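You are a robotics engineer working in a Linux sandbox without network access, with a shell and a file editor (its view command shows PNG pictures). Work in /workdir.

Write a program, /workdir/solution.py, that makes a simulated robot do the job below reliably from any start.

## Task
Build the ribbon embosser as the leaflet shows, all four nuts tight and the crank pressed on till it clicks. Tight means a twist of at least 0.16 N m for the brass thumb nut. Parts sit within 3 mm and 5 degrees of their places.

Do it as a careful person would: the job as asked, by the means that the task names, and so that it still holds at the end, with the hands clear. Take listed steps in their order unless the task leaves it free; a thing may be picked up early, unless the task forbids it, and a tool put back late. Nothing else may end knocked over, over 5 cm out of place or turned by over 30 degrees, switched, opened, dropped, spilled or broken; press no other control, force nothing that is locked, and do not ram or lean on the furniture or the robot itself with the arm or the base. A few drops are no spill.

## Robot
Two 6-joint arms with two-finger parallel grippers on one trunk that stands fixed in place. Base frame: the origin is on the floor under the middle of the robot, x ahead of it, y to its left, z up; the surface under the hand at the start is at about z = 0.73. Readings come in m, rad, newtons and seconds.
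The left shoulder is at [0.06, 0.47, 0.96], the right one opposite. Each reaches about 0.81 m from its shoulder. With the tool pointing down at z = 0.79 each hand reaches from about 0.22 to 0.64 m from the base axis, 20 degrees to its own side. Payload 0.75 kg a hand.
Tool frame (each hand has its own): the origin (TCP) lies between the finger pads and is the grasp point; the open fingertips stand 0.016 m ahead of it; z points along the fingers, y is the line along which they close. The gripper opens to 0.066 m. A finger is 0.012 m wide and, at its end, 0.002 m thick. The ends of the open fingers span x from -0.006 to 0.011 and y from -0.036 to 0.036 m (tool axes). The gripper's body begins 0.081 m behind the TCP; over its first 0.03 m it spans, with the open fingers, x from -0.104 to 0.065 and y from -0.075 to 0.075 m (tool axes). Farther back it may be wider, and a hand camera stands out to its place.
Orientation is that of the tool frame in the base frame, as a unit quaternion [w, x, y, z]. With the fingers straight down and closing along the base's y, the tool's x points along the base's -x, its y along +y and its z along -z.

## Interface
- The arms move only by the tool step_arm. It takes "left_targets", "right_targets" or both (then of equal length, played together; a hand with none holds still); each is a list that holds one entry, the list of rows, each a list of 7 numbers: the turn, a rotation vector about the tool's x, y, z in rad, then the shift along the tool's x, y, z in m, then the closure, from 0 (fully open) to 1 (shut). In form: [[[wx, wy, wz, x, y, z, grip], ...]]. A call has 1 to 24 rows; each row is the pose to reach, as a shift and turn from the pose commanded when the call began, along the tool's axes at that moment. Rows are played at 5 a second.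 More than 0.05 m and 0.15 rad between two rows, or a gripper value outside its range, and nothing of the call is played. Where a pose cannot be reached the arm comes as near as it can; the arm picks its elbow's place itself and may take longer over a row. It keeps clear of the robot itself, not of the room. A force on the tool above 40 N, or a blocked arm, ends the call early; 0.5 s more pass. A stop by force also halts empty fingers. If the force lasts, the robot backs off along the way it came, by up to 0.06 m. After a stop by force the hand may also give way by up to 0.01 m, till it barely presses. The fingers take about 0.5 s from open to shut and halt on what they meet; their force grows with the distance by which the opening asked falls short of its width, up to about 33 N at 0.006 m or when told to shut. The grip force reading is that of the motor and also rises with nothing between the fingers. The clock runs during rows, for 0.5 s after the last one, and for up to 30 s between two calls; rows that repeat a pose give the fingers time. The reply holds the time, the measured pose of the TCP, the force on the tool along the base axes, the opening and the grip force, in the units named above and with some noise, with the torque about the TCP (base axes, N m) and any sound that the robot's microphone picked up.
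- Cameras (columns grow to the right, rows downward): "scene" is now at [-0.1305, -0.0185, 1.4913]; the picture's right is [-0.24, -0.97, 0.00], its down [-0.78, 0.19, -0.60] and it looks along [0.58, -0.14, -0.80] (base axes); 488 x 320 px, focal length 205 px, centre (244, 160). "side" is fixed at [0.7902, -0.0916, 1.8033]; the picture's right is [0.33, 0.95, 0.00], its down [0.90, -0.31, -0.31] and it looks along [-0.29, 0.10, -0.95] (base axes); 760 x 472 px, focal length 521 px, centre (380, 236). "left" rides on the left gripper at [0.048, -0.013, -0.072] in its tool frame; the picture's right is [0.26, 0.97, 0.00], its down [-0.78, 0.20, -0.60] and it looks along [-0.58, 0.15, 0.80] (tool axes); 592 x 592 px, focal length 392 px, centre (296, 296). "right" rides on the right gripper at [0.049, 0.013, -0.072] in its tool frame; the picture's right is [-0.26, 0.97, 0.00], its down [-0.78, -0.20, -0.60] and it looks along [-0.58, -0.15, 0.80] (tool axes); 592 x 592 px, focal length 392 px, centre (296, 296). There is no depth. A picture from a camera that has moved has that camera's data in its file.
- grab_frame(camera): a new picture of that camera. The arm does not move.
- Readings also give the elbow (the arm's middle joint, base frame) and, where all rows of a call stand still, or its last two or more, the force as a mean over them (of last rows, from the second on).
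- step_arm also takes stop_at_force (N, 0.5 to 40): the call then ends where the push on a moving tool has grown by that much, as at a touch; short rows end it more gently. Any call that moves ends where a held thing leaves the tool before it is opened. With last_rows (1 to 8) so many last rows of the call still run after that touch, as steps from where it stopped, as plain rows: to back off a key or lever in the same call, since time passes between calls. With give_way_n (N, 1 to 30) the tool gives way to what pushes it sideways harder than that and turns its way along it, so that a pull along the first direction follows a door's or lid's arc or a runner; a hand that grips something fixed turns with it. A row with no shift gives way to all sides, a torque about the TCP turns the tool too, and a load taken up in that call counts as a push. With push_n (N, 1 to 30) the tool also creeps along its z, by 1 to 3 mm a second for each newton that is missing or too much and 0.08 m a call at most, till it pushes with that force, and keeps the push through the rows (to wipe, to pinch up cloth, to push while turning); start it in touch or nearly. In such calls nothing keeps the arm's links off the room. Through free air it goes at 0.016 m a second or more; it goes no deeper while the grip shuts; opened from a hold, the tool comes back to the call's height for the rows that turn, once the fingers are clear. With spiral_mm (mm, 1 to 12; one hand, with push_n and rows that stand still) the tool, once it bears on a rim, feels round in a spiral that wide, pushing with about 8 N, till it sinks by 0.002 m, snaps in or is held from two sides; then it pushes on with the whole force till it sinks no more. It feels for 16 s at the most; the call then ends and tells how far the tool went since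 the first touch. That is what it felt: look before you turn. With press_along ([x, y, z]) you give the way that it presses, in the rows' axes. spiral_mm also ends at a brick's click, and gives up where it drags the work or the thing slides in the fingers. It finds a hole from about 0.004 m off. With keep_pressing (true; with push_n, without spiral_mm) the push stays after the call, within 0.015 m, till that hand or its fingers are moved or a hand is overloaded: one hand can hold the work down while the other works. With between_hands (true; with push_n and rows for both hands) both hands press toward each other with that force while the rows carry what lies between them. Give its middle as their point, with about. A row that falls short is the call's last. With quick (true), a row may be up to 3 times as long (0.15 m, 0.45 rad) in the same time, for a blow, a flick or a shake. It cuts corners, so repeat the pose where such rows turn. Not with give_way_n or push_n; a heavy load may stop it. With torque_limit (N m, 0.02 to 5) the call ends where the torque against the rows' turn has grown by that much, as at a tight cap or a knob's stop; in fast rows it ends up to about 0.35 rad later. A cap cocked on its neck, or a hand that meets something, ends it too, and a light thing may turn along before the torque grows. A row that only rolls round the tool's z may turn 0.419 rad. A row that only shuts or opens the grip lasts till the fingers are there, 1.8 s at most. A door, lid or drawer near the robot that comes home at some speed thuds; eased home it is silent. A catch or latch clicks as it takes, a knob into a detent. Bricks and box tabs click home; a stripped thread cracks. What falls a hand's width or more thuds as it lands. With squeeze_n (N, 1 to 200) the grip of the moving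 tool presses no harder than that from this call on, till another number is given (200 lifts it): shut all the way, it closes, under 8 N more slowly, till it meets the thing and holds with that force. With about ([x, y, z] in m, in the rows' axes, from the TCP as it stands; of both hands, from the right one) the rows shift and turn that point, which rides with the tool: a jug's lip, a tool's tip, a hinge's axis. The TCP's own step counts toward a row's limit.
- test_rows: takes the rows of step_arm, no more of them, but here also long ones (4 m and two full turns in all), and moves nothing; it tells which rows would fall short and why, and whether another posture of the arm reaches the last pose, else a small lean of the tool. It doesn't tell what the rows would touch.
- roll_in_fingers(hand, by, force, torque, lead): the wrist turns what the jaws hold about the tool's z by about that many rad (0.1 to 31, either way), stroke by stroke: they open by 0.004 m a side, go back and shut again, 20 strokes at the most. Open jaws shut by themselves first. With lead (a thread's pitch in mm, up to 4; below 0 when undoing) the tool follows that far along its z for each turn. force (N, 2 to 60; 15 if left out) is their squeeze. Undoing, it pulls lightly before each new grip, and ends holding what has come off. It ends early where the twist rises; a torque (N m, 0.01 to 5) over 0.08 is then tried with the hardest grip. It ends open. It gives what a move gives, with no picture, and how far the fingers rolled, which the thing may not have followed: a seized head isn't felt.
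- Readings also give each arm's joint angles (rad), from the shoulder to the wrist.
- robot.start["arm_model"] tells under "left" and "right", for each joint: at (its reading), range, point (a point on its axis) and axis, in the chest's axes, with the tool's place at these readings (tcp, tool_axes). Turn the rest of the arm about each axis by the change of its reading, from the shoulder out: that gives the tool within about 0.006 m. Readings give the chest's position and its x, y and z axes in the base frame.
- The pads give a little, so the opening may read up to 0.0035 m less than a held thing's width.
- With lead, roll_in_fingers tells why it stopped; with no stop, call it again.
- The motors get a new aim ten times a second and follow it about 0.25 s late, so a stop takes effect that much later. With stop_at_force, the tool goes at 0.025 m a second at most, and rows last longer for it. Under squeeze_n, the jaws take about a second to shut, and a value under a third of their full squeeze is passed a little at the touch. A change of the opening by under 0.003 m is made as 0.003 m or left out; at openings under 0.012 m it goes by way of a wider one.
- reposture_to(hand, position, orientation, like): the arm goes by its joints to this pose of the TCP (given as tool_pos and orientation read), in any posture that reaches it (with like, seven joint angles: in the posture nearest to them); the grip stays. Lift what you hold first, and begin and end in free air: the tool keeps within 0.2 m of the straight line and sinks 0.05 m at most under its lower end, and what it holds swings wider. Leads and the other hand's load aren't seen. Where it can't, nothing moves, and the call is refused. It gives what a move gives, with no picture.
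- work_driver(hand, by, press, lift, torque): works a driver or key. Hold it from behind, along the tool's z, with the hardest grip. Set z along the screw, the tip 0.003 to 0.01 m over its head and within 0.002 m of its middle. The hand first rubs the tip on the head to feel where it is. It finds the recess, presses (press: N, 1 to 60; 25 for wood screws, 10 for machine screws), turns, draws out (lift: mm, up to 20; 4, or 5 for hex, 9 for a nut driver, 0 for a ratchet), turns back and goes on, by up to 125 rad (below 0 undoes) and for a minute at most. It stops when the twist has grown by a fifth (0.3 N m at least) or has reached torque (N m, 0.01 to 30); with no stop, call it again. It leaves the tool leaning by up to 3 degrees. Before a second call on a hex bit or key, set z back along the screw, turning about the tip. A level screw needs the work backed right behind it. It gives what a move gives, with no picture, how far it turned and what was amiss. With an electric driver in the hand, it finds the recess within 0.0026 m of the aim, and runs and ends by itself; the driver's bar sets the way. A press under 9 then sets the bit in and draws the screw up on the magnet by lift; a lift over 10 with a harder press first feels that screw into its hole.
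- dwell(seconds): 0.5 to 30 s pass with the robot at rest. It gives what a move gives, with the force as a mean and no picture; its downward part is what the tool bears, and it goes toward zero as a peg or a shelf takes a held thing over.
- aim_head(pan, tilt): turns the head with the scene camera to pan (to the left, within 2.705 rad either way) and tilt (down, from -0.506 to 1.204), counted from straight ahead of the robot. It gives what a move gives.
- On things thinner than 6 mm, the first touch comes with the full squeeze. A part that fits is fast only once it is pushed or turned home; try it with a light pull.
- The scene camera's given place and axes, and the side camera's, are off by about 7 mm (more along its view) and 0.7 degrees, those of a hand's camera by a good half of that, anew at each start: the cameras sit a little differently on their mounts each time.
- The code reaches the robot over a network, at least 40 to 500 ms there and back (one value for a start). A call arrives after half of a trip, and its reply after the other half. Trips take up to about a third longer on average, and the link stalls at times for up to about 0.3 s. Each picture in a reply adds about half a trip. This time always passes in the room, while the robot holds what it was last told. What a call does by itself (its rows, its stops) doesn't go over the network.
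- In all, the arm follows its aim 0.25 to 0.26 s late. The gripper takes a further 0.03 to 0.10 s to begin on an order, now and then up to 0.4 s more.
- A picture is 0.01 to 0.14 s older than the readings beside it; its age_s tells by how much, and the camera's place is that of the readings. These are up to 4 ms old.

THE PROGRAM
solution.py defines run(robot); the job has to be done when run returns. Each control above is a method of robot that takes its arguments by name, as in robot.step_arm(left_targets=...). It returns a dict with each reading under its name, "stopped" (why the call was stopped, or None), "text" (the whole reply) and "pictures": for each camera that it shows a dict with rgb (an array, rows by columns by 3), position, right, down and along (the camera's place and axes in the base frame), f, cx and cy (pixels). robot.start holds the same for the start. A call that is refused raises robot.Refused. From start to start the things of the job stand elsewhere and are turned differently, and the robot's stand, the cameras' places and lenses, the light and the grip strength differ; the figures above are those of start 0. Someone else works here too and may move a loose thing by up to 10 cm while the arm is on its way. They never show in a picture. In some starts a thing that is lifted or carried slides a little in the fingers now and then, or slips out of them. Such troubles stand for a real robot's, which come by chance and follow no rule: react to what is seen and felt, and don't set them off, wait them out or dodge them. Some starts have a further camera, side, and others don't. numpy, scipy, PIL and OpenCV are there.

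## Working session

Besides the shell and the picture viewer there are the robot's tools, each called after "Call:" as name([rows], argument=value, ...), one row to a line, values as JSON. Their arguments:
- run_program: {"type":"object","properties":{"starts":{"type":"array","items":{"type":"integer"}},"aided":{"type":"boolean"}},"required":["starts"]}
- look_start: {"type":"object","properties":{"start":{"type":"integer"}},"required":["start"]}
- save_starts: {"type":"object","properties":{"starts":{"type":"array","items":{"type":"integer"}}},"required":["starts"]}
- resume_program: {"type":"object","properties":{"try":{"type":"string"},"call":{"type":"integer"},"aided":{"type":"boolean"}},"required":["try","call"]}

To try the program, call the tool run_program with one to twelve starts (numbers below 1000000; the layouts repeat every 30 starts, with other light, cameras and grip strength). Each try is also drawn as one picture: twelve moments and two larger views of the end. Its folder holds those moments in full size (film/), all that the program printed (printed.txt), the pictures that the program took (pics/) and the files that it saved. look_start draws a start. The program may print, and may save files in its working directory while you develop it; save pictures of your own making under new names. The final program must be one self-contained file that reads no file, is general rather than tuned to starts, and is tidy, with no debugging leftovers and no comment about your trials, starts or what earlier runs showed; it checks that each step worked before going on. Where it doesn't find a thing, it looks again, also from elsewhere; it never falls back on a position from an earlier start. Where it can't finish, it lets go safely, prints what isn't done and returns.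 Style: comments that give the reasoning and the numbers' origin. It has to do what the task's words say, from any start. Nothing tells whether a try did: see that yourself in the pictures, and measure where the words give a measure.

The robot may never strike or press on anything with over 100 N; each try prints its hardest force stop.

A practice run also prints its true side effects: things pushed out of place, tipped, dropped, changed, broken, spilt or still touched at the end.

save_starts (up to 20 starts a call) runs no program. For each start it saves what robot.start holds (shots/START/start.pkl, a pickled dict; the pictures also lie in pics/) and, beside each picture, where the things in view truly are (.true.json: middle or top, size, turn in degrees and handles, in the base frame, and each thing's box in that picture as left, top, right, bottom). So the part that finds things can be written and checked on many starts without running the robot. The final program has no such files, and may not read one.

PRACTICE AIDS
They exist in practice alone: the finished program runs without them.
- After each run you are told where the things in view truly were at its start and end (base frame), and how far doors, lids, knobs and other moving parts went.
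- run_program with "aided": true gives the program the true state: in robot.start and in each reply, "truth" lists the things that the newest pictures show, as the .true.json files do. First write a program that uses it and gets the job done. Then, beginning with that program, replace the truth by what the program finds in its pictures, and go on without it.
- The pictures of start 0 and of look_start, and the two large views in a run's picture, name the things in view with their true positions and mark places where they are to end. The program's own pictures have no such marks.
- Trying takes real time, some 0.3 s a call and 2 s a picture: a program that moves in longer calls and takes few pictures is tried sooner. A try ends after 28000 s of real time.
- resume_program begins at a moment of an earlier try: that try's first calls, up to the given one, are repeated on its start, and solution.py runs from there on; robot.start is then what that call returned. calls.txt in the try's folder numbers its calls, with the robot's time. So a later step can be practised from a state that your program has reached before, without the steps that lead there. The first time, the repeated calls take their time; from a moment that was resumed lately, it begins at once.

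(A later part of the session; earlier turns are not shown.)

```bash
cd /workdir; cat src/a_base.py src/b_solid.py src/c_view.py
```

```text
import contextlib
import copy
import itertools

import cv2
import numpy as np
from scipy.linalg import block_diag
from scipy.optimize import least_squares
from scipy.spatial import ConvexHull
from scipy.spatial.distance import cdist
from scipy.spatial.transform import Rotation

MM = 0.001
DEG = np.pi / 180
X, Y, Z = np.eye(3)


# ---------------------------------------------------------------- poses (4 x 4 matrices)

def pose(position=(0, 0, 0), axes=None):
    T = np.eye(4)
    T[:3, 3] = position
    if axes is not None:
        T[:3, :3] = axes
    return T


def turn(vector, about=(0, 0, 0)):
    """The turn by a rotation vector round a point."""
    R = cv2.Rodrigues(np.asarray(vector, float))[0]
    return pose(about - R @ about, R)


def spins(axis, angles):
    """A stack of turns round the x, y or z axis (0, 1 or 2)."""
    i, j = (axis + 1) % 3, (axis + 2) % 3
    T = np.tile(np.eye(4), np.shape(angles) + (1, 1))
    T[..., i, i] = T[..., j, j] = np.cos(angles)
    T[..., j, i] = np.sin(angles)
    T[..., i, j] = -T[..., j, i]
    return T


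def inv(T):
    return pose(-T[:3, :3].T @ T[:3, 3], T[:3, :3].T)


def apply(T, points):
    """Points moved by a pose, or by each pose of a stack."""
    shift = T[:3, 3] if T.ndim == 2 else T[..., None, :3, 3]
    return points @ np.swapaxes(T[..., :3, :3], -1, -2) + shift


def to_twist(T):
    """Rotation vector and shift, in the order that step_arm's rows have them."""
    return np.r_[Rotation.from_matrix(T[:3, :3]).as_rotvec(), T[:3, 3]]


def from_twist(v):
    return pose(v[3:]) @ turn(v[:3])


def between(A, B, share):
    return A @ from_twist(to_twist(inv(A) @ B) * share)


def apart(A, B):
    """Distance and angle between two poses."""
    v = to_twist(inv(A) @ B)
    return np.linalg.norm(v[3:]), np.linalg.norm(v[:3])


def unit(v):
    return v / np.maximum(np.linalg.norm(v, axis=-1, keepdims=True), 1e-12)


def swing(a, b):
    """The rotation vector of the shortest turn that takes direction a to direction b."""
    axis = np.cross(a, b) + 1e-9 * np.cross(a, np.roll(a, 1))       # any axis will do for opposites
    return unit(axis) * np.arctan2(np.linalg.norm(axis), np.dot(a, b))


def nearest_rotation(M):
    u, _, vt = np.linalg.svd(M)
    return u @ vt


# ---------------------------------------------------------------- solids
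# A piece is a closed surface: an array of triangles in mm, anticlockwise from outside.

def skin(rings, closed=False):
    """Triangles between successive rings of points."""
    a = np.asarray(rings, float)
    b = np.roll(a, -1, 0)
    if not closed:
        a, b = a[:-1], b[:-1]
    a2, b2 = np.roll(a, -1, 1), np.roll(b, -1, 1)
    return np.concatenate([np.stack([a, a2, b2], -2), np.stack([a, b2, b], -2)]).reshape(-1, 3, 3)


def loft(rings):
    """A body through a row of convex cross-sections, with flat ends."""
    rings = np.asarray(rings, float)
    ends = [np.broadcast_to(r.mean(0), r.shape) for r in (rings[0], rings[-1])]
    return skin([ends[0], *rings, ends[1]])


def block(half_x, half_y, z0, z1, at=(0, 0), bevel=0.0):
    """An upright box, its top edges bevelled if asked."""
    levels = [(z0, 0), (z1 - bevel, 0), (z1, bevel)] if bevel else [(z0, 0), (z1, 0)]
    return loft([[(at[0] + i * (half_x - b), at[1] + j * (half_y - b), z)
                  for i, j in ((1, 1), (-1, 1), (-1, -1), (1, -1))] for z, b in levels])


def slab(xs, lows, highs, y0, y1):
    """A profile, given by its lower and upper outline over x, drawn out along y."""
    return loft([[(x, y0, lo), (x, y1, lo), (x, y1, hi), (x, y0, hi)]
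                 for x, lo, hi in np.broadcast(xs, lows, highs)])


def turned(profile, at=(0, 0), sides=24):
    """A body turned round z from its (radius, z) outline, taken anticlockwise."""
    a = np.arange(sides) * 2 * np.pi / sides
    grow = 2 / (1 + np.cos(np.pi / sides))      # the polygon straddles the circle
    return skin([np.c_[at[0] + grow * r * np.cos(a), at[1] + grow * r * np.sin(a), np.full(sides, z)]
                 for r, z in profile], closed=profile[0][0] > 0)


def rod(radius, z0, z1, at=(0, 0), sides=24):
    return turned([(0, z0), (radius, z0), (radius, z1), (0, z1)], at, sides)


def along_y(piece):
    return apply(turn(-90 * DEG * X), piece)


def inside(triangles, points):
    """Which points lie within the closed surfaces, by the solid angle that these subtend."""
    total = np.zeros(len(points))
    for k in range(0, len(triangles), 64):
        a, b, c = unit(triangles[None, k:k + 64] - points[:, None, None]).transpose(2, 0, 1, 3)
        total += np.arctan2((a * np.cross(b, c)).sum(-1), 1 + (a * b + b * c + c * a).sum(-1)).sum(1)
    return total > np.pi


class Solid:
    """Pieces as the camera sees them: triangles that hide things, and points along the edges.

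    Holes are pieces turned inside out that only lend their edges.
    """

    def __init__(self, pieces, holes=(), spacing=1.0):
        pieces = [self._proper(p) for p in pieces]
        self.triangles = np.concatenate(pieces) * MM
        samples = []
        for k, piece in enumerate(pieces):
            s = self._edge_samples(piece, spacing)
            for other in pieces[:k] + pieces[k + 1:]:
                s = s[~self._swallowed(s, other)]
            samples.append(s)
        for hole in holes:
            s = self._edge_samples(self._proper(hole), spacing)
            samples.append(s[(s[:, 2] * s[:, 3]).sum(1) < 0.5])
        s = np.concatenate(samples)
        self.points, self.tangents, self.face_a, self.face_b = s[:, 0] * MM, s[:, 1], s[:, 2], s[:, 3]
        self.sharp = (self.face_a * self.face_b).sum(1) < np.cos(35 * DEG)
        self.spacing = spacing * MM
        self.corners = np.unique(self.triangles.reshape(-1, 3).round(6), axis=0)
        self.corners = self.corners[ConvexHull(self.corners).vertices]

    @staticmethod
    def _proper(piece):
        area = np.linalg.norm(np.cross(piece[:, 1] - piece[:, 0], piece[:, 2] - piece[:, 0]), axis=1)
        piece = piece[area > 1e-6]
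        return piece if np.linalg.det(piece).sum() > 0 else piece[:, ::-1]

    @staticmethod
    def _edge_samples(piece, spacing):
        """Rows of (point, tangent, one face's normal, the other's) wherever the surface bends."""
        normals = unit(np.cross(piece[:, 1] - piece[:, 0], piece[:, 2] - piece[:, 0]))
        faces, rows = {}, []
        for corners, normal in zip(piece.round(4).tolist(), normals):
            for a, b in zip(corners, corners[1:] + corners[:1]):
                faces.setdefault(tuple(sorted((tuple(a), tuple(b)))), []).append(normal)
        for (a, b), pair in faces.items():
            if len(pair) == 2 and pair[0] @ pair[1] < 0.999:
                a, way = np.array(a), np.subtract(b, a)
                n = max(1, round(np.linalg.norm(way) / spacing))
                row = np.tile([a, unit(way), *pair], (n, 1, 1))
                row[:, 0] += np.outer((np.arange(n) + 0.5) / n, way)
                rows.append(row)
        return np.concatenate(rows)

    @staticmethod
    def _swallowed(samples, other):
        """Edge points that lie within another piece, or flush with its surface."""
        p, a, b = samples[:, 0], samples[:, 2] * 0.02, samples[:, 3] * 0.02
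        near = np.all((p > other.min((0, 1)) - 0.1) & (p < other.max((0, 1)) + 0.1), 1)
        beside_a, beside_b, beyond = (inside(other, q[near]) for q in (p + a - b, p + b - a, p + a + b))
        near[near] = np.where(beyond, beside_a & beside_b, beside_a != beside_b)
        return near

    @staticmethod
    def joined(members):
        """One solid made of several, each given with its pose."""
        whole = copy.copy(members[0][0])
        for name in ("triangles", "points", "corners"):
            setattr(whole, name, np.concatenate([apply(T, getattr(s, name)) for s, T in members]))
        for name in ("tangents", "face_a", "face_b"):
            setattr(whole, name, np.concatenate([getattr(s, name) @ T[:3, :3].T for s, T in members]))
        whole.sharp = np.concatenate([s.sharp for s, _ in members])
        return whole

    def outline(self, eye):
        """Indices of the edge points that make a crease or a silhouette for an eye at that place."""
        ray = unit(eye - self.points)
        a, b = (ray * self.face_a).sum(1), (ray * self.face_b).sum(1)
        return np.flatnonzero((a * b < 0) | (self.sharp & (a > 0) & (b > 0)))


def hidden(points, triangles):
    """Which points are behind a triangle; all in the camera's frame."""
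    normals = np.cross(triangles[:, 1] - triangles[:, 0], triangles[:, 2] - triangles[:, 0])
    offset = (normals * triangles[:, 0]).sum(1)
    front = offset < 0
    triangles, normals, offset = triangles[front], normals[front], offset[front]
    points = (points - 0.4 * MM * unit(points)).astype(np.float32)      # a point doesn't hide itself
    covered = points @ normals.T.astype(np.float32) < offset.astype(np.float32)
    for k in range(3):
        covered &= points @ np.cross(triangles[:, k], triangles[:, k - 2]).T.astype(np.float32) <= 0
    return covered.any(1)


# ---------------------------------------------------------------- pictures

def sample(image, uv):
    uv = np.asarray(uv, np.float32)
    flat = cv2.remap(image, uv.reshape(len(uv), -1, 2), None, cv2.INTER_LINEAR, borderMode=cv2.BORDER_CONSTANT)
    return flat.reshape(uv.shape[:-1] + image.shape[2:])


class View:
    """A picture, its camera's pose, and what is known to block the sight."""

    def __init__(self, picture):
        self.rgb = np.asarray(picture["rgb"], np.float32)
        self.f = float(picture["f"])
        self.centre = np.array([picture["cx"], picture["cy"]]) - 0.5       # in pixel indices
        axes = np.array([picture[k] for k in ("right", "down", "along")], float).T
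        self.given = pose(picture["position"], nearest_rotation(axes))
        self.camera = self.given
        self.free = np.ones(self.rgb.shape[:2], np.float32)
        smooth = cv2.GaussianBlur(self.rgb, (0, 0), 0.8)
        self.dx, self.dy = (cv2.Scharr(smooth, -1, i, 1 - i) / 32 for i in (1, 0))
        # Most of a picture is plain, so the lower gradients tell its grain.
        self.grain = max(0.15, np.percentile(np.linalg.norm(self.dx[::3, ::3], axis=2), 40))
        self.edge_maps = {}

    def cut_out(self, points):
        """The part of the picture round some points, to be kept without the rest."""
        uv = self.pixel(points)
        (u0, v0), (u1, v1) = (np.maximum(corner, 0).astype(int) for corner in (uv.min(0) - 25, uv.max(0) + 25))
        part = copy.copy(self)
        part.rgb, part.dx, part.dy, part.free = (a[v0:v1, u0:u1].copy() for a in (self.rgb, self.dx, self.dy, self.free))
        part.centre, part.edge_maps = self.centre - [u0, v0], {}
        return part

    def project(self, points):
        """Pixels of points given in the camera's frame."""
        return points[..., :2] / np.maximum(points[..., 2:], 1e-3) * self.f + self.centre

    def pixel(self, points):
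        return self.project(apply(inv(self.camera), np.asarray(points, float)))

    def on_level(self, uv, z):
        """Where the rays through these pixels meet the level plane at height z."""
        uv = np.asarray(uv, float)
        rays = np.concatenate([(uv - self.centre) / self.f, np.ones(uv.shape[:-1] + (1,))], -1)
        rays = rays @ self.camera[:3, :3].T
        return self.camera[:3, 3] + rays * (z - self.camera[2, 3]) / np.minimum(rays[..., 2:], -1e-3)

    def cover(self, solid, T):
        """The mask of the pixels that a solid covers."""
        triangles = apply(inv(self.camera) @ T, solid.triangles)
        mask = np.zeros(self.free.shape, np.uint8)
        for corners in self.project(triangles[(triangles[..., 2] > 2 * MM).all(1)]):
            cv2.fillConvexPoly(mask, (corners * 8).round().astype(np.int32), 1, shift=3)
        return mask

    def edges(self, solid, T, others=(), pitch=3.0):
        """A solid's visible edge points and their tangents, in its own frame, some pitch pixels apart."""
        M = inv(self.camera) @ T
        index = solid.outline(inv(M)[:3, 3])
        p = apply(M, solid.points[index])
        uv = self.project(p)
        keep = (p[:, 2] > 10 * MM) & np.all((uv > 4) & (uv < np.array(self.free.shape[::-1]) - 5), 1)
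        if not keep.any():
            return np.zeros((0, 3)), np.zeros((0, 3))
        keep &= sample(self.free, uv) > 0.99
        # Thin out evenly: a point is kept with the share of the pitch that it stands for.
        t = solid.tangents[index] @ M[:3, :3].T
        length = np.linalg.norm(self.project(p + t * solid.spacing) - uv, axis=1)
        keep &= np.diff(np.floor(np.cumsum(np.minimum(length / pitch, 1) * keep)), prepend=0) > 0
        index, p = index[keep], p[keep]
        for other, place in ((solid, T), *others):
            keep = ~hidden(p, apply(inv(self.camera) @ place, other.triangles))
            index, p = index[keep], p[keep]
        return solid.points[index], solid.tangents[index]

    def edge_map(self, slack):
        """For each of eight directions, how much more edge runs that way than others within slack pixels."""
        if slack not in self.edge_maps:
            xx, yy, xy = (cv2.blur(cv2.transform(a * b, np.ones((1, 3))), (3, 3))
                          for a, b in ((self.dx, self.dx), (self.dy, self.dy), (self.dx, self.dy)))
            size = np.sqrt(np.hypot(xx - yy, 2 * xy))
            clear = np.maximum(size - self.grain, 0) * (size > 0.8 * cv2.dilate(size, np.ones((3, 3)))) * self.free
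            strength = clear / (clear + 4 * self.grain)
            cos, sin = ((xx - yy) / (size ** 2 + 1e-6), 2 * xy / (size ** 2 + 1e-6))
            wide = np.ones((2 * (slack // 2) + 1,) * 2)
            maps = np.array([cv2.GaussianBlur(cv2.dilate(
                strength * np.maximum(2.5 * (cos * float(np.cos(a)) + sin * float(np.sin(a))) - 1.5, 0), wide),
                (0, 0), slack / 2) for a in np.arange(8) * np.pi / 4])
            maps -= maps.mean(0)
            maps[:, [0, -1]] = maps[:, :, [0, -1]] = 0
            self.edge_maps[slack] = maps
        return self.edge_maps[slack]

    def edge_peaks(self, uv, normal, reach):
        """Offsets along the normals at which the picture has edges, and their strengths (0 to 1)."""
        steps = np.arange(-reach - 1, reach + 2)
        tangent = normal @ [[0, 1], [-1, 0]]
        at = (uv[:, None, None] + steps[:, None, None] * normal[:, None, None]
              + np.array([-1.5, 0, 1.5])[:, None] * tangent[:, None, None])
        dx, dy = sample(self.dx, at).mean(2), sample(self.dy, at).mean(2)
        across, along = (np.linalg.norm(dx * d[:, 0, None, None] + dy * d[:, 1, None, None], axis=2)
                         for d in (normal, tangent))
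        before, here, after = across[:, :-2], across[:, 1:-1], across[:, 2:]
        peak = (here >= before) & (here > after) & (sample(self.free, at[:, 1:-1, 1]) > 0.5)
        offset = steps[1:-1] + peak * 0.5 * (after - before) / np.maximum(2 * here - before - after, 1e-6)
        clear = np.maximum(here - 2 * along[:, 1:-1] - self.grain, 0) * peak
        return offset, clear / (clear + 3 * self.grain)


class Match:
    """The edges that a picture offers round the outline of a solid at a guessed pose."""

    def __init__(self, view, solid, T, others, reach, pitch=3.0):
        self.view = view
        self.points, self.tangents = view.edges(solid, T, others, pitch)
        if len(self.points):
            M = inv(view.camera) @ T
            self.uv = view.project(apply(M, self.points))
            ahead = view.project(apply(M, self.points + self.tangents * 0.1 * MM))
            self.normal = unit(ahead - self.uv) @ [[0, -1], [1, 0]]
            self.offsets, self.strengths = view.edge_peaks(self.uv, self.normal, int(np.ceil(reach)))

    def pull(self, T, aside, blur):
        """Each point's offset to the edges within about blur pixels, the trust in it, and the
        offset's derivatives by a twist of the solid and by the camera's being aside."""
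        M = inv(self.view.camera) @ T
        p = apply(M, self.points) + [*aside, 0]
        gap = self.offsets - ((self.view.project(p) - self.uv) * self.normal).sum(1)[:, None]
        w = self.strengths * np.exp(-0.5 * (gap / blur) ** 2)
        total = w.sum(1)
        slope = np.c_[self.normal, -(self.normal * p[:, :2]).sum(1) / p[:, 2]] * self.view.f / p[:, 2:]
        own = slope @ M[:3, :3]
        return ((w * gap).sum(1) / np.maximum(total, 1e-9), total / (total + 0.15),
                np.c_[np.cross(self.points, own), own], slope[:, :2])


def spread(T, shift, angle, axes=np.eye(3)):
    """Information matrix on a twist of T, from standard deviations along the given base axes."""
    B = np.kron(np.eye(2), axes.T @ T[:3, :3])
    return B.T @ np.diag(1 / np.r_[np.broadcast_to(angle, 3), np.broadcast_to(shift, 3)] ** 2) @ B


class Fit:
    """The pose at which a solid's edges lie on those of one or more pictures.

    It is drawn to the guess by the prior. The pictures' edges attract from reach pixels away at
    first, and from ever nearer. score is the share of the outline that ends up on an edge, and
    weakest is that share for the direction that does worst.
    Neighbouring points share their errors, so all together count as no more than worth points
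    that are each a pixel unsure.
    """

    def __init__(self, views, solid, guess, prior, others=(), reach=8.0, start=None, pitch=3.0, worth=25):
        T = guess if start is None else start
        self.score, self.weakest, self.count, self.information = 0.0, 0.0, 0, prior
        blur, asides = reach / 2, np.zeros((len(views), 2))
        firmness = 1 / (1.2 * MM if len(views) > 1 else 1e-6) ** 2      # by so much two pictures disagree
        while True:
            matches = {k: Match(v, solid, T, others, 2.5 * blur + 1 + 3 * (len(views) > 1), pitch) for k, v in enumerate(views)}
            seeing = [k for k, match in matches.items() if len(match.points)]
            if not seeing:
                break
            for _ in range(5):
                gap, trust, J, beside = zip(*(matches[k].pull(T, asides[k], blur) for k in seeing))
                gap, trust, J = np.concatenate(gap), np.concatenate(trust), np.c_[np.concatenate(J), block_diag(*beside)]
                w = trust / max(1.0, blur / 2) ** 2 / (1 + len(trust) / (worth * len(seeing)))
                information = block_diag(prior, firmness * np.eye(2 * len(seeing))) + (J.T * w) @ J
                back = np.r_[prior @ to_twist(inv(guess) @ T), firmness * asides[seeing].ravel()]
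                step = np.linalg.solve(information, J.T @ (w * gap) - back)
                T, self.information = T @ from_twist(step[:6]), information[:6, :6]
                asides[seeing] += step[6:].reshape(-1, 2)
            if blur <= 0.8:
                hits = trust * np.exp(-gap ** 2) / 0.85
                normals = np.concatenate([matches[k].normal for k in seeing])
                shares = np.linalg.solve(normals.T @ normals + 1e-3 * np.eye(2), (normals.T * hits) @ normals)
                self.score, self.weakest, self.count = hits.mean(), np.linalg.eigvals(shares).real.min(), len(hits)
                break
            blur = max(0.8, blur / 1.8)
        self.pose = T


DRAWS = np.random.default_rng(0).normal(size=(4000, 6)).astype(np.float32)


def scan(view, solid, guess, prior, others=(), slack=4, draws=2000):
    """Of random poses round a guess, the one whose outline meets most edges: (merit, pose)."""
    points, tangents = view.edges(solid, guess, others, pitch=slack + 1)
    if len(points) < 10:
        return 0.0, guess
    keep = np.linspace(0, len(points) - 1, min(len(points), 200)).astype(int)
    points, tangents = points[keep], tangents[keep]
    M = inv(view.camera) @ guess
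    p = apply(M, points)
    uv = view.project(p)
    way = view.project(apply(M, points + tangents * 0.1 * MM)) - uv
    direction = np.round(np.arctan2(way[:, 0], -way[:, 1]) * 8 / np.pi).astype(np.int32) % 8
    twists = DRAWS[:draws] @ np.linalg.cholesky(np.linalg.inv(prior)).T.astype(np.float32)
    maps = view.edge_map(slack)
    index = direction
    for k, size in ((1, maps.shape[1]), (0, maps.shape[2])):       # pixels move linearly with small twists
        slope = (M[k, :3] - p[:, k, None] / p[:, 2:] * M[2, :3]) * view.f / p[:, 2:]
        moved = twists @ np.c_[np.cross(points, slope), slope].T.astype(np.float32) + (uv[:, k] + 0.5).astype(np.float32)
        index = index * size + np.clip(moved, 0, size - 1).astype(np.int32)
    merit = maps.take(index).mean(1)
    return float(merit.max()), guess @ from_twist(twists[merit.argmax()].astype(float))


def find(view, solid, guess, prior, others=(), slack=4, worth=25):
    """A fit that also succeeds when the guess is many pixels off."""
    rough = scan(view, solid, guess, prior / 1.5, others, 2 * slack)[1]
    finer = scan(view, solid, rough, prior * 6, others, slack)[1]
    fits = [Fit([view], solid, guess, prior, others, reach=1.5 * slack, start=start, worth=worth) for start in (finer, guess)]
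    return max(fits, key=lambda fit: fit.score)
```

```bash
cd /workdir; cat src/d_hand.py src/e_kit.py
```

```text
# ---------------------------------------------------------------- the hand
# Sizes in mm in the tool frame, measured on the hand cameras' own pictures of the hands.

FULL_OPENING = 66 * MM
EMPTY = 0.6 * MM                        # shut fingers that read less than this hold nothing
TIP = np.array([3.2, 0, 16.1]) * MM     # middle of the line in which the shut fingertips meet
TAPER = 0.1                             # the inner faces draw apart towards the palm: only the tips pinch


def finger_pieces():
    """The finger on the +y side when shut: two struts that meet in the tip, a bulge and a foot."""
    def ring(x0, x1, z):
        back = 16.1 - z
        inner, outer = TAPER * back, 2.2 + 0.42 * min(back, 57.6)
        return [(x0, inner, z), (x1, inner, z), (x1, outer, z), (x0, outer, z)]

    front, rear = (lambda z: 8.1 + 0.2 * (16.1 - z)), (lambda z: -1.7 - 0.363 * (16.1 - z))
    arc = np.linspace(-88, 88, 12) * DEG
    return [loft([ring(front(z) - 9.8, front(z), z) for z in (-41.5, 16.1)]),
            loft([ring(rear(z), rear(z) + 10, z) for z in (-63.5, -41.5, 16.1)]),
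            loft([ring(13.9, 14.9 + 10.2 * np.cos(a), -48.5 + 10.2 * np.sin(a)) for a in arc]),
            loft([ring(-19, 17.8, z) for z in (-76.5, -55.3)])]


FINGERS = [Solid([piece * [1, side, 1] for piece in finger_pieces()]) for side in (1, -1)]


def fingers(opening):
    return Solid.joined([(finger, pose(side * opening / 2 * Y)) for finger, side in zip(FINGERS, (1, -1))])


def thinned(points, cell):
    """One point of each cube of that size."""
    return points[np.unique(np.floor(points / cell), axis=0, return_index=True)[1]]


def box_points(*ranges):
    """Points 12 mm or less apart on the faces of a box."""
    axes = [np.linspace(lo, hi, int(np.ceil((hi - lo) / 12)) + 1) for lo, hi in ranges]
    points = np.array(list(itertools.product(*axes)))
    return points[((points == points.min(0)) | (points == points.max(0))).any(1)] * MM


def finger_points(opening):
    """Points on both fingers, densest towards the tips, for keeping them clear of things."""
    one = FINGER_POINTS + opening / 2 * Y
    return np.r_[one, one * [1, -1, 1]]


FINGER_POINTS = np.r_[thinned(FINGERS[0].points[FINGERS[0].points[:, 2] > 0], 3 * MM),
                      thinned(FINGERS[0].points[FINGERS[0].points[:, 2] <= 0], 7 * MM)]
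# Slide rail, motor, the hand camera on its bracket, a depth camera on the other side, and the wrist.
BODY_POINTS = np.r_[box_points((-17, 19), (-74, 74), (-95, -73)), box_points((-28, 17), (-22, 22), (-132, -95)),
                    box_points((42, 66), (-26, 26), (-94, -70)), box_points((-106, -58), (-22, 22), (-132, -96)),
                    box_points((-30, 30), (-30, 30), (-230, -140))[::2]]
BODY = Solid([block(86, 74, -132, -70, (-20, 0)), block(40, 40, -240, -132)], spacing=20)      # as the other hand shuns it
# The cameras' poses in the tool frame (twists), the mean over many calibrations.
CAMERA_MOUNTS = {"left": (-0.54339, -0.41818, 1.264, 0.04828, -0.01286, -0.07364),
                 "right": (-0.44767, -0.58243, 1.75926, 0.04822, 0.01273, -0.07284)}


# ---------------------------------------------------------------- the kit
# Sizes in mm, fitted to close pictures. Every part's own axes are those of the frame when it is in
# its seat: x along the ribbon's way, y along the rollers, z up.

POST_Y, POST_TOP, STUD_X, STUD_TOP, SLOT_FLOOR = 62.0, 107.8, 24.0, 131.1, 24.9
BASE_TOP, SOCKET_X, SOCKET_TOP = 10.7, 46.1, 24.1
MAT_TOP, TABLE_TOP = -0.6, -9.6         # in the frame's own coordinates
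MAT = (-210, 320, -319, 319)            # its least and greatest x and y


def frame_pieces():
    yield block(65.3, 81.6, 0, BASE_TOP, bevel=1.5)
    for j in (-1, 1):
        yield block(10, 8, BASE_TOP, SLOT_FLOOR, (0, j * POST_Y))
        yield skin([[(j * SOCKET_X + a * x, b * y, z) for a, b in ((1, 1), (-1, 1), (-1, -1), (1, -1))]
                    for x, y, z in ((10.7, 16.2, BASE_TOP), (16, 20.1, BASE_TOP),
                                    (16, 20.1, SOCKET_TOP), (10.7, 16.2, SOCKET_TOP))], closed=True)
        for i in (-1, 1):
            yield block(10.95, 8, BASE_TOP, POST_TOP, (i * 20.95, j * POST_Y), bevel=2)
            yield turned([(0, POST_TOP), (2.85, POST_TOP), (2.85, STUD_TOP - 1.5), (1.65, STUD_TOP), (0, STUD_TOP)],
                         (i * STUD_X, j * POST_Y), sides=12)


def bearing_pieces(height, upper_groove, lower_groove):
    """A block between two flanges that straddle the posts, with half-round grooves for the shafts."""
    a = np.linspace(np.pi, 0, 9)
    depth = np.r_[0, 5.4 * np.sin(a), 0]
    return [slab(np.r_[-half, 5.4 * np.cos(a), half], depth * lower_groove, height - depth * upper_groove, y0, y1)
            for half, y0, y1 in ((14, -11.7, -8.66), (9.5, -8.66, 8.66), (14, 8.66, 11.7))]


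def tube(bore, radius, height, sunk=1.2):
    """A ring, its bore countersunk at both ends."""
    return turned([(bore + sunk, 0), (radius, 0), (radius, height), (bore + sunk, height), (bore, height - sunk), (bore, sunk)])


def roller_piece(right_end):
    return along_y(turned([(0, -right_end), (4.95, -right_end), (4.95, -47), (9, -47), (9, -34.8), (16.8, -34.8),
                           (16.8, 34.8), (9, 34.8), (9, 47), (4.95, 47), (4.95, 76.5), (0, 76.5)]))


def crank_pieces():
    """Hub, arm and handle; the bore opens to +y and the arm points along x."""
    a = np.linspace(0, np.pi / 2, 7)
    half = 10.7 * np.r_[np.sin(a), np.cos(a)]
    return [along_y(tube(5, 11, 18.3)), slab(np.r_[-10.7 * np.cos(a), 42 + 10.7 * np.sin(a)], -half, half, -5.4, 0),
            along_y(turned([(0, -39), (8.5, -39), (11, -36.5), (11, -6.4), (0, -6.4)])) + [42, 0, 0]]


def pinches(tips, closing, width, ahead, degrees, bite=0.0, cost=0.0, firm=True):
    """Grips as (tool pose, width, cost, firm), with the fingertips bite mm beyond a point.

    The fingers point along ahead, turned round the closing line by each of the angles. A grip that
    isn't firm will do to move a part, but not to seat it.
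    """
    for angle, y in itertools.product(degrees, (closing, -closing)):
        z = apply(turn(angle * DEG * closing), ahead)
        yield pose((np.array(tips) + bite * z) * MM, np.c_[np.cross(y, z), y, z]) @ pose(-TIP), width * MM, cost, firm


def table_grips():
    """A feed table is gripped by a rail, for the frame is in the way of any grip across it."""
    # From the side: one finger lies over the rail, its tip nearly on the plate, the other under the plate's edge.
    for pitch, x, angle in itertools.product(np.array([28, 34, 40, 48]) * DEG, (-22, -11, 0, 11, 22),
                                             (-45, -30, -22, -19, -16, -13, -7, 0, 7, 13, 16, 19, 22, 30, 45)):
        ahead, closing = np.array([0, np.cos(pitch), -np.sin(pitch)]), np.array([0, np.sin(pitch), np.cos(pitch)])
        beyond = min(5.5 / np.sin(pitch + TAPER) - 4.9 * abs(np.sin(angle * DEG)), 8)     # past the rail's inner edge
        width = np.array([0, 4.6, 11]) @ closing
        if x * angle >= 0 or abs(x) < 20 or abs(angle) < 25:
            yield pinches(np.array([x, -31.4, 48.4]) - width / 2 * closing + beyond * ahead, closing, width, ahead, [angle],
                          cost=0.3 + abs(angle) / 80 + abs(x) / 60 + abs(pitch - 37 * DEG))
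    # From above by the rail's two faces, or right across; and, for one that has tipped, by the plate or the foot.
    for x, angle in itertools.product((-15, 0, 15), range(-60, 61, 15)):
        yield pinches((x, 33.7, 43.2 + 4.9 * abs(np.sin(angle * DEG))), Y, 4.6, -Z, [angle], cost=0.8 + abs(angle) / 120, firm=False)
    yield pinches((0, 0, 40), X, 48, -Z, range(-75, 76, 15), 4, cost=0.2, firm=False)
    yield pinches((17, 0, 39.9), Z, 5, -X, range(-45, 46, 15), cost=0.6, firm=False)
    yield pinches((0, 0, 15), X, 20, Z, range(-60, 61, 15), cost=0.4)
    yield pinches((0, 0, 15), Y, 30, Z, range(-75, 76, 15), cost=0.4)


def half_turns(axis, centre=(0, 0, 0)):
    return np.array([np.eye(4), turn(np.pi * axis, np.array(centre) * MM)])


def combined(first, second):
    return (first[:, None] @ second).reshape(-1, 4, 4)


class Kind:
    """A sort of part: its shape, the turns that leave it looking the same, how it rests and is gripped."""

    def __init__(self, name, count, paint, painted, pieces, symmetries, grips, holes=()):
        """painted is the share of its picture that can be counted on to show its paint."""
        self.name, self.count, self.paint, self.painted = name, count, paint, painted
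        self.solid, self.symmetries = Solid(pieces, holes), symmetries
        volumes = np.linalg.det(self.solid.triangles)
        self.middle = volumes @ self.solid.triangles.sum(1) / 4 / volumes.sum()
        self.radius = np.linalg.norm(self.solid.corners - self.middle, axis=1).max()
        self.points = thinned(self.solid.points, 6 * MM)
        kept, known = [], np.zeros((0, 4, 4))
        for grip in itertools.chain(*grips):        # one grip stands for all that the symmetries make of it
            clear = cdist(apply(grip[0], BODY_POINTS), self.points).min() > 12 * MM
            if clear and not (np.abs(known - grip[0]).max((1, 2)) < 1e-4).any():
                kept.append(grip)
                known = np.r_[known, symmetries @ grip[0]]
        poses, self.widths, self.grip_costs, self.firm = (np.array(column) for column in zip(*kept))
        self.grips = symmetries @ poses[:, None]    # by grip and symmetry
        self.rests = list(self._rests())
        self.least_area = painted * min(ConvexHull(apply(T, self.solid.corners)[:, :2]).volume for T in self.rests) / MM ** 2
        self.lyings = []                            # its axes in each rest, every 30 degrees, without look-alikes
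        for T in combined(spins(2, np.arange(0, 360, 30) * DEG), np.array(self.rests)):
            if not any(((T @ symmetries)[:, :3, :3] * axes).sum((1, 2)).max() > 2.98 for axes in self.lyings):
                self.lyings.append(T[:3, :3])

    def _rests(self):
        """The poses in which it lies on the plane z = 0, with its middle over the origin."""
        planes, known = ConvexHull(self.solid.corners).equations, np.zeros((0, 3))
        depths = -(planes[:, :3] @ self.middle + planes[:, 3])
        for k in np.argsort(planes[:, 2]):          # upright first
            down = planes[k, :3]
            stable = (planes[:, :3] @ (self.middle + depths[k] * down) + planes[:, 3]).max() < 0.01 * MM
            if stable and depths[k] < 2.5 * depths.min() and not (known @ down > np.cos(12 * DEG)).any():
                known = np.r_[known, self.symmetries[:, :3, :3] @ down]
                yield pose(depths[k] * Z) @ turn(swing(-down, Z)) @ pose(-self.middle)

    def nearest(self, T, other):
        """Of the poses that look like T, the one turned most like the other."""
        poses = T @ self.symmetries
        return poses[np.argmax((poses[:, :3, :3] * other[:3, :3]).sum((1, 2)))]


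ROUND, COARSE = range(0, 360, 10), range(0, 360, 15)
SPINS = np.arange(24) * 15 * DEG


def bearing_grips(height, levels):
    """By the flat faces, which stay outside the posts, or by the ends of a flange, to stand it up."""
    return [*(pinches((0, 0, z), Y, 23.4, -Z, ROUND, cost=0.15 * k) for k, z in enumerate(levels)),
            pinches((0, 10.2, height / 2), X, 28, -Y, range(-60, 61, 10), 1, cost=0.5)]


def roller_grips():
    """Round the drum, the tips well past its middle so that it can't drop out."""
    return [pinches((0, y, 0), X, 33, -Z, [angle], bite, cost=abs(angle) / 60 + cost) for angle in range(-50, 51, 10)
            for y, bite, cost in ((0, 7, 0), (0, 3.5, 0.4), (15, 3.5, 0.8))]


FRAME = Solid(list(frame_pieces()), spacing=1.5)
# What stands round the frame: the mat, the four cleats, and the leaflet that leans back by 32 degrees.
SURROUNDINGS = Solid([block((MAT[1] - MAT[0]) / 2, MAT[3], TABLE_TOP, MAT_TOP, ((MAT[0] + MAT[1]) / 2, 0)),
                      *(block(4.7, 25, MAT_TOP, 6, (i * 71.4, 0)) for i in (-1, 1)),
                      *(block(25, 4.7, MAT_TOP, 6, (0, j * 85.8)) for j in (-1, 1)),
                      slab(np.linspace(153, 320, 31), MAT_TOP, np.linspace(5, 272, 31), -208, 208)], spacing=20)
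WHITE = Kind("white lower bearing", 2, "pale", 0.8, bearing_pieces(13.9, 1, 0), half_turns(Z), bearing_grips(13.9, (6.5,)))
BLACK = Kind("black middle bearing", 2, "black", 0.75, bearing_pieces(34, 1, 1), combined(half_turns(Z), half_turns(Y, (0, 0, 17))),
             bearing_grips(34, (17, 22)))
BLUE = Kind("blue upper bearing", 2, "blue", 0.7, bearing_pieces(13.7, 0, 1)
            + [turned([(0, 13.7), (2.9, 13.7), (2.9, 24.6), (1.7, 25.8), (0, 25.8)], sides=16)],
            half_turns(Z), bearing_grips(13.7, (7.5,)))
PLAIN = Kind("black plain roller", 1, "black", 0.5, [roller_piece(76.5)], combined(spins(1, SPINS), half_turns(Z)), roller_grips())
BRASS = Kind("brass pattern roller", 1, "brass", 0.4, [roller_piece(98.4)], spins(1, SPINS), roller_grips())
SPRING = Kind("red spring", 2, "red", 0.65, [tube(3.4, 8.4, 19.8)], combined(spins(2, SPINS), half_turns(Y, (0, 0, 9.9))),
              [pinches((0, 0, z), Y, 17, -Z, ROUND, cost=cost) for z, cost in ((13, 0), (15.5, 0.15))])
BAR = Kind("bridge bar", 2, "pale", 0.75, [block(32.8, 8.8, 0, 10.4)], combined(half_turns(Z), half_turns(Y, (0, 0, 5.2))),
           [pinches((0, 0, 5.2), Y, 18, -Z, [a for a in ROUND if not 60 < a % 180 < 120]),
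            pinches((0, 0, 5.2), Z, 11, Y, range(-45, 46, 15), cost=0.3)],
           holes=[rod(3.8, 0, 10.4, (i * STUD_X, 0)) for i in (-1, 1)])
NUT = Kind("thumb nut", 4, "brass", 0.55, [tube(3.2, 12.25, 12.6, sunk=0.1)], combined(spins(2, SPINS), half_turns(Y, (0, 0, 6.3))),
           [pinches((0, 0, 6.3), Y, 25, -Z, ROUND, 1)])
TRAY = Kind("feed table", 2, "pale", 0.8, [block(10.1, 15, 0, 37.4), block(23.8, 36, 37.4, 42.4)]
            + [block(23.8, 2.3, 42.4, 48.4, (0, j * 33.7)) for j in (-1, 1)], half_turns(Z), table_grips())
CRANK = Kind("crank", 1, "teal", 0.15, crank_pieces(), np.eye(4)[None],
             [pinches((0, 11, 0), apply(turn(spin * DEG * Y), X), 22, apply(turn(spin * DEG * Y), -Z), (-10, 0, 10), 2.5)
              for spin in (-20, -10, 0, 10, 20, 160, 170, 180, 190, 200)])
KINDS = (WHITE, BLACK, BLUE, PLAIN, BRASS, SPRING, BAR, NUT, TRAY, CRANK)
```

```bash
cd /workdir; cat src/f_arm.py src/g_room.py
```

```text
# ---------------------------------------------------------------- the arms
# Joints: waist, shoulder, elbow, forearm roll, wrist pitch, wrist roll. Lengths and ranges are those
# of robot.start["arm_model"], the ranges less a margin for the commands' lead.

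UPPER_ARM, FOREARM, HAND = np.array([0.0595, 0, 0.3]), 0.3, 0.1998
LOWEST = np.array([-3.0, -1.7, 0.45, -2.95, 0.15, -2.98])      # short of a straight elbow and wrist
HIGHEST = np.array([3.0, 1.22, 3.0, 2.95, 2.1, 2.98])
FAST, SLOW, GENTLE = 35 * MM, 10 * MM, 3 * MM                   # a row's length, at five rows a second
STIFFNESS = np.array([65, 240, 240, 50, 50, 12.0])            # N m / rad, from torque readings against lag


class Trouble(Exception):
    """Something didn't go as planned; whoever catches this looks again and tries anew."""


class Stopped(Trouble):
    """The robot ended a move early."""


def strain(q):
    """A cost for postures near the ends of the joints' ranges, infinite beyond them."""
    room = np.minimum(q - LOWEST, HIGHEST - q)
    cost = (np.clip(1 - room / [0.2, 0.1, 0.35, 0.3, 0.35, 0.2], 0, 1) ** 2).sum(-1)
    return np.where((room >= 0).all(-1), cost, np.inf)


class Arm:
    """Poses are where the tool truly is: the readings with the calibrated errors taken out."""

    def __init__(self, robot, side):
        self.robot, self.side, self.sign = robot, side, 1 if side == "left" else -1
        chest = pose(robot.start["chest position"], np.array(robot.start["chest axes"]).T)
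        self.shoulder = chest @ pose(robot.start["arm_model"][side]["point"][1])
        self.errors = np.zeros(12)          # offsets of the six joints, then a twist of the fingers
        self.mount = from_twist(np.array(CAMERA_MOUNTS[side]))
        self.trim = np.zeros((2, 6))        # what has been learnt about sag and friction, see lead
        self.push = np.zeros(6)             # where each command stands in its joint's play, -1 to 1
        self.opening, self.last_view = FULL_OPENING, None
        self.held, self.taken_at = None, None       # a thing with its pose in the hand; the tool's pose at the grasp
        self.read(robot.start)
        self.origin = self.command = self.aim = self.q      # rows count from the origin
        self.adrift = False                 # whether a stop has made the origin unsure
        self.stated_mount = inv(self.by_readings(self.q)) @ View(robot.start["pictures"][side]).given

    def by_readings(self, q):
        q = np.moveaxis(q, -1, 0)
        return (self.shoulder @ spins(2, q[0]) @ spins(1, q[1]) @ pose(UPPER_ARM) @ spins(1, q[2]) @ pose(FOREARM * Z)
                @ spins(2, q[3]) @ spins(1, q[4]) @ spins(2, q[5]) @ pose(HAND * Z))

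    def readings_for(self, T):
        """The joint readings for a pose, elbow up; out of reach, the elbow comes out straight."""
        T = inv(self.shoulder) @ T
        x, y, z = np.moveaxis(T[..., :3, 3] - HAND * T[..., :3, 2], -1, 0)
        upper, kink = np.linalg.norm(UPPER_ARM), np.arctan2(UPPER_ARM[0], UPPER_ARM[2])
        bend = np.arccos(np.clip((x * x + y * y + z * z - upper ** 2 - FOREARM ** 2) / (2 * upper * FOREARM), -1, 1))
        waist = np.arctan2(y, x)
        lean = np.arctan2(np.hypot(x, y), z) - np.arctan2(FOREARM * np.sin(bend), upper + FOREARM * np.cos(bend))
        W = spins(1, -lean - bend) @ spins(2, -waist) @ T
        return np.stack([waist, lean - kink, bend + kink, np.arctan2(W[..., 1, 2], W[..., 0, 2]),
                         np.arccos(np.clip(W[..., 2, 2], -1, 1)), np.arctan2(W[..., 2, 1], -W[..., 2, 0])], -1)

    def tool(self, q, errors=None):
        errors = self.errors if errors is None else errors
        return self.by_readings(q + errors[:6]) @ from_twist(errors[6:])

    def joints(self, T):
        q = self.readings_for(T @ inv(from_twist(self.errors[6:]))) - self.errors[:6]
        q[..., 2] -= 1.0 * (q[..., 2] + self.errors[2] < 0.2)         # keep what is out of reach out of range
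        return (q + np.pi) % (2 * np.pi) - np.pi

    @property
    def pose(self):
        return self.tool(self.q)

    def solids(self):
        """The hand's body, its fingers, and what they hold, with their poses."""
        T = self.pose
        return [(BODY, T), (fingers(self.width), T)] + ([(self.held[0].kind.solid, T @ self.held[1])] if self.held else [])

    def read(self, reply):
        # The position is read more finely than the joints, and these more finely than the quaternion.
        q = np.array(reply[self.side + "_joint angles"])[[0, 1, 3, 4, 5, 6]]
        q[[0, 3, 5]] *= -self.sign
        self.q = self.readings_for(pose(reply[self.side + "_tool_pos"], self.by_readings(q)[:3, :3]))
        self.width = reply[self.side + "_gripper_width"]
        self.reply = reply

    def reposture(self, q):
        """Goes to a posture by an absolute command, from which the relative ones then count."""
        T = self.by_readings(q)
        like = np.insert(q * np.where(np.isin(range(6), (0, 3, 5)), -self.sign, 1), 2, 0)
        self.read(self.robot.reposture_to(hand=self.side, position=T[:3, 3].tolist(), like=like.tolist(),
                                          orientation=np.roll(Rotation.from_matrix(T[:3, :3]).as_quat(), 1).tolist()))
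        self.origin = self.command = self.aim = q
        self.adrift = False

    def divided(self, path, step, angle):
        """A joint path with points put in, so that the tool moves and turns no more than that between two."""
        fine = [path[0]]
        for a, b in zip(path, path[1:]):
            poses = self.by_readings(np.linspace(a, b, 5))
            moves = np.array([apart(A, B) for A, B in zip(poses, poses[1:])]).max(0) * 4
            fine += list(np.linspace(a, b, int(np.ceil(max(moves[0] / step, moves[1] / angle, 1))) + 1)[1:])
        return np.array(fine)

    def play(self, commands, **options):
        """Sends joint commands as rows."""
        commands = self.divided([self.origin, *np.minimum(commands, HIGHEST + [0.05, 0, 0.1, 0.1, 0.09, 0.07])], 0.047, 0.14)[1:]
        grip = float(np.clip(1 - self.opening / FULL_OPENING, 0, 1))
        for k in range(0, len(commands), 24):
            rows = [[*to_twist(T).tolist(), grip] for T in inv(self.by_readings(self.origin)) @ self.by_readings(commands[k:k + 24])]
            self.read(self.robot.step_arm(**{self.side + "_targets": [rows]}, **options))
            self.origin = self.command = commands[k:k + 24][-1]
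            if self.reply["stopped"] or "out of reach" in self.reply["text"]:
                self.origin = self.aim = self.q         # the robot now counts from where it is
                self.command, self.adrift = self.q + self.lead(self.q)[0], True
                raise Stopped("the %s arm: %s" % (self.side, self.reply["stopped"] or "out of reach"))

    def lead(self, q):
        """What a command must add to a joint angle against sag, and against friction while it grows.

        Both were measured by moving the joints to and fro; the shoulder's grow with the reach.
        """
        reach = 0.306 * np.sin(q[1] + 0.196) + FOREARM * np.sin(q[1] + q[2])
        sag = [0, -37 * reach, -8.5 * np.sin(q[1] + q[2]), 6.5 * np.sin(q[3]) * np.sin(q[4]), 0, 0]
        return np.array([sag, [3.0, 4 + 24 * reach, 7.5, 3.0, 3.5, 3.0]]) * 1e-3 + self.trim

    def follow(self, *legs, free=True, wait=0, **options):
        """Moves along joint paths, each given with the length of its rows, after waiting so many rows for the fingers.

        Friction acts like play in each joint, so the command leads in the direction of travel.
        What is still missing at the end of a move in free air goes to improve the lead.
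        """
        commands, last = [self.command] * wait, self.q
        for path, step in legs:
            for q in self.divided([last, *path], step, 4 * step)[1:]:
                self.push = np.clip(self.push + (q - last) / 0.002, -1, 1)
                sag, friction = self.lead(q)
                commands.append(q + sag + self.push * friction)
                last = q
        self.aim = last
        self.play(commands + commands[-1:] * (len(commands) > 2), **options)
        if free:
            rest = np.clip(self.aim - self.q, -0.012, 0.012)
            limits = np.array([[6, 30, 25, 8, 12, 6], [1.5, 6, 4, 1.5, 2, 1.5]]) * 1e-3
            self.trim = np.clip(self.trim + [0.55 * rest, 0.15 * self.push * rest], -limits, limits)

    def line(self, T, start=None):
        """The joint path that takes the tool straight to a pose."""
        start = self.pose if start is None else start
        distance, angle = apart(start, T)
        shares = np.linspace(0, 1, int(max(distance / (8 * MM), angle / 0.06)) + 2)
        path = self.joints(np.array([between(start, T, share) for share in shares]))
        if (path < LOWEST - 0.06).any() or (path > HIGHEST + 0.02).any() or np.abs(np.diff(path, axis=0)).max() > 0.6:
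            raise Trouble("a straight move would leave the %s arm's reach" % self.side)
        return path[1:]

    def reach(self, T):
        """Goes the last short way to a pose, and makes up for what it misses."""
        self.follow((self.line(T), GENTLE * 1.5), free=False)
        if apart(self.pose, T)[0] > 1.5 * MM:
            self.follow((self.line(T), GENTLE), free=False)

    def draw_back(self):
        """Takes the fingers away from what they were at, slowly at first."""
        near = self.pose @ pose(-15 * MM * Z)
        far = self.joints(self.pose @ pose(-APPROACH * Z))
        self.follow((self.line(near), GENTLE * 1.5), ([far] if strain(far) < np.inf else [], SLOW), free=not self.adrift)

    def slopes(self, q):
        """How fast the fingertips shift and turn with each joint: six rows of six."""
        T, moved = self.tool(q), self.tool(q + 1e-5 * np.eye(6))
        turns = Rotation.from_matrix(moved[:, :3, :3] @ T[:3, :3].T).as_rotvec()
        return np.c_[apply(moved, TIP[None])[:, 0] - apply(T, TIP), turns] / 1e-5

    def leaning(self, T, force, torque=(0, 0, 0), rows=4):
        """Commands under which the fingertips, held back at a pose, come to exert a force and a torque.

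        Merely aiming beyond the pose would also push sideways, since the joints yield unequally.
        """
        self.aim = self.joints(T)
        bend = self.slopes(self.aim) @ np.r_[force, torque] / STIFFNESS
        sag, friction = self.lead(self.aim)
        self.push = np.clip(bend / friction, -1, 1)
        return list(np.linspace(self.command, self.aim + sag + self.push * friction + bend, rows + 1)[1:])

    def press(self, T, force, torque=(0, 0, 0)):
        self.play(self.leaning(T, force, torque))

    def grip(self, opening, **options):
        """Opens the fingers that far, or shuts them with 0."""
        self.opening = opening
        self.play([self.command] * 2, **options)

    def look(self):
        """A picture from the hand, with the calibrated pose of the camera and the fingers masked."""
        view = View(self.robot.grab_frame(camera=self.side)["pictures"][self.side])
        self.q = view.q = self.readings_for(view.given @ inv(self.stated_mount))
        view.camera = self.pose @ self.mount
        view.hand = fingers(self.width), self.pose
        view.free = 1.0 - cv2.dilate(view.cover(*view.hand), np.ones((7, 7))).astype(np.float32)
        self.last_view = view
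        return view


# ---------------------------------------------------------------- obstacles and routes

class Relief:
    """The height of everything, on a millimetre grid, grown by each of several margins."""

    MARGINS = (1, 5, 12, 20)
    CORNER, SHAPE = np.array([-0.1, -0.8]), (1600, 1100)
    DECK_FRONT, DECK_TOP = 0.2, 0.835       # the robot's own deck, as the scene and side cameras show it

    def __init__(self, floor, solids):
        height = np.full(self.SHAPE, floor / MM, np.float32)
        height[:, :int((self.DECK_FRONT - self.CORNER[0]) / MM)] = self.DECK_TOP / MM
        triangles = np.concatenate([np.zeros((0, 3, 3))] + [apply(T, s.triangles) for s, T in solids])
        triangles = triangles[np.cross(triangles[:, 1] - triangles[:, 0], triangles[:, 2] - triangles[:, 0])[:, 2] > 1e-9]
        tops = triangles[..., 2].max(1) / MM
        cells = ((triangles[..., :2] - self.CORNER) / MM * 8).round().astype(np.int32)
        for k in np.argsort(tops):
            cv2.fillConvexPoly(height, cells[k], float(tops[k]), shift=3)
        self.height = height
        self.grown = [cv2.dilate(height, np.ones((2 * m + 1, 2 * m + 1))) + m for m in self.MARGINS]

    def at(self, points, heights=None):
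        cells = np.clip((points[..., :2] - self.CORNER) / MM + 0.5, 0, np.array(self.SHAPE[::-1]) - 1).astype(np.int32)
        return (self.height if heights is None else heights).take(cells[..., 1] * self.SHAPE[1] + cells[..., 0]) * MM

    def room(self, tools, points, level):
        """For each tool pose, the least height of the points over the relief grown by that level's margin."""
        points = apply(tools, points)
        return (points[..., 2] - self.at(points, self.grown[level])).min(-1)

    def clear(self, tools, points, level):
        """Which poses keep these points clear by that level's margin, and the hand's body by the next."""
        return (self.room(tools, points, level) > 0) & (self.room(tools, BODY_POINTS, level + 1) > 0)


def route(arm, relief, goal, points):
    """Three legs that lead to the goal: out of the near things, across, and in again.

    The ways out draw back along the fingers and then raise the whole arm at the shoulder, which is
    never out of reach. points are the fingers and what they hold.
    """
    def clear(path, level):
        return relief.clear(arm.tool(arm.divided(path, (4 + 5 * level) * MM, 0.03 + 0.03 * level)[1:]), points, level).all()

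    def ways_out(q, needs_must=False):
        ways = []
        for back, lift in itertools.product((0, 0.03, 0.07), (0, 0.06, 0.14, 0.25, 0.4, 0.6)):
            drawn = arm.joints(arm.tool(q) @ pose(-back * Z))
            path = [q, drawn, drawn - [0, lift, 0, 0, 0, 0]]
            if np.abs(drawn - q).max() < 1 and (back == 0 or strain(drawn) < np.inf) and relief.clear(arm.tool(path[-1]), points, 2):
                if clear(path, 0):
                    ways.append((back + 0.6 * lift + (0 if clear(path, 1) else 0.3), path))
                elif needs_must:        # a hand that is already hard by something leaves the way it came
                    ways.append((10 - 10 * back + lift, path))
        return ways

    for (_, out), (_, into) in sorted(itertools.product(ways_out(arm.q, True), ways_out(goal)), key=lambda w: w[0][0] + w[1][0]):
        if clear([out[-1], into[-1]], 2):
            return (out[1:], 2 * SLOW), (into[-1:], FAST), (into[-2::-1], 1.5 * SLOW)
    raise Trouble("no free way for the %s arm" % arm.side)
```

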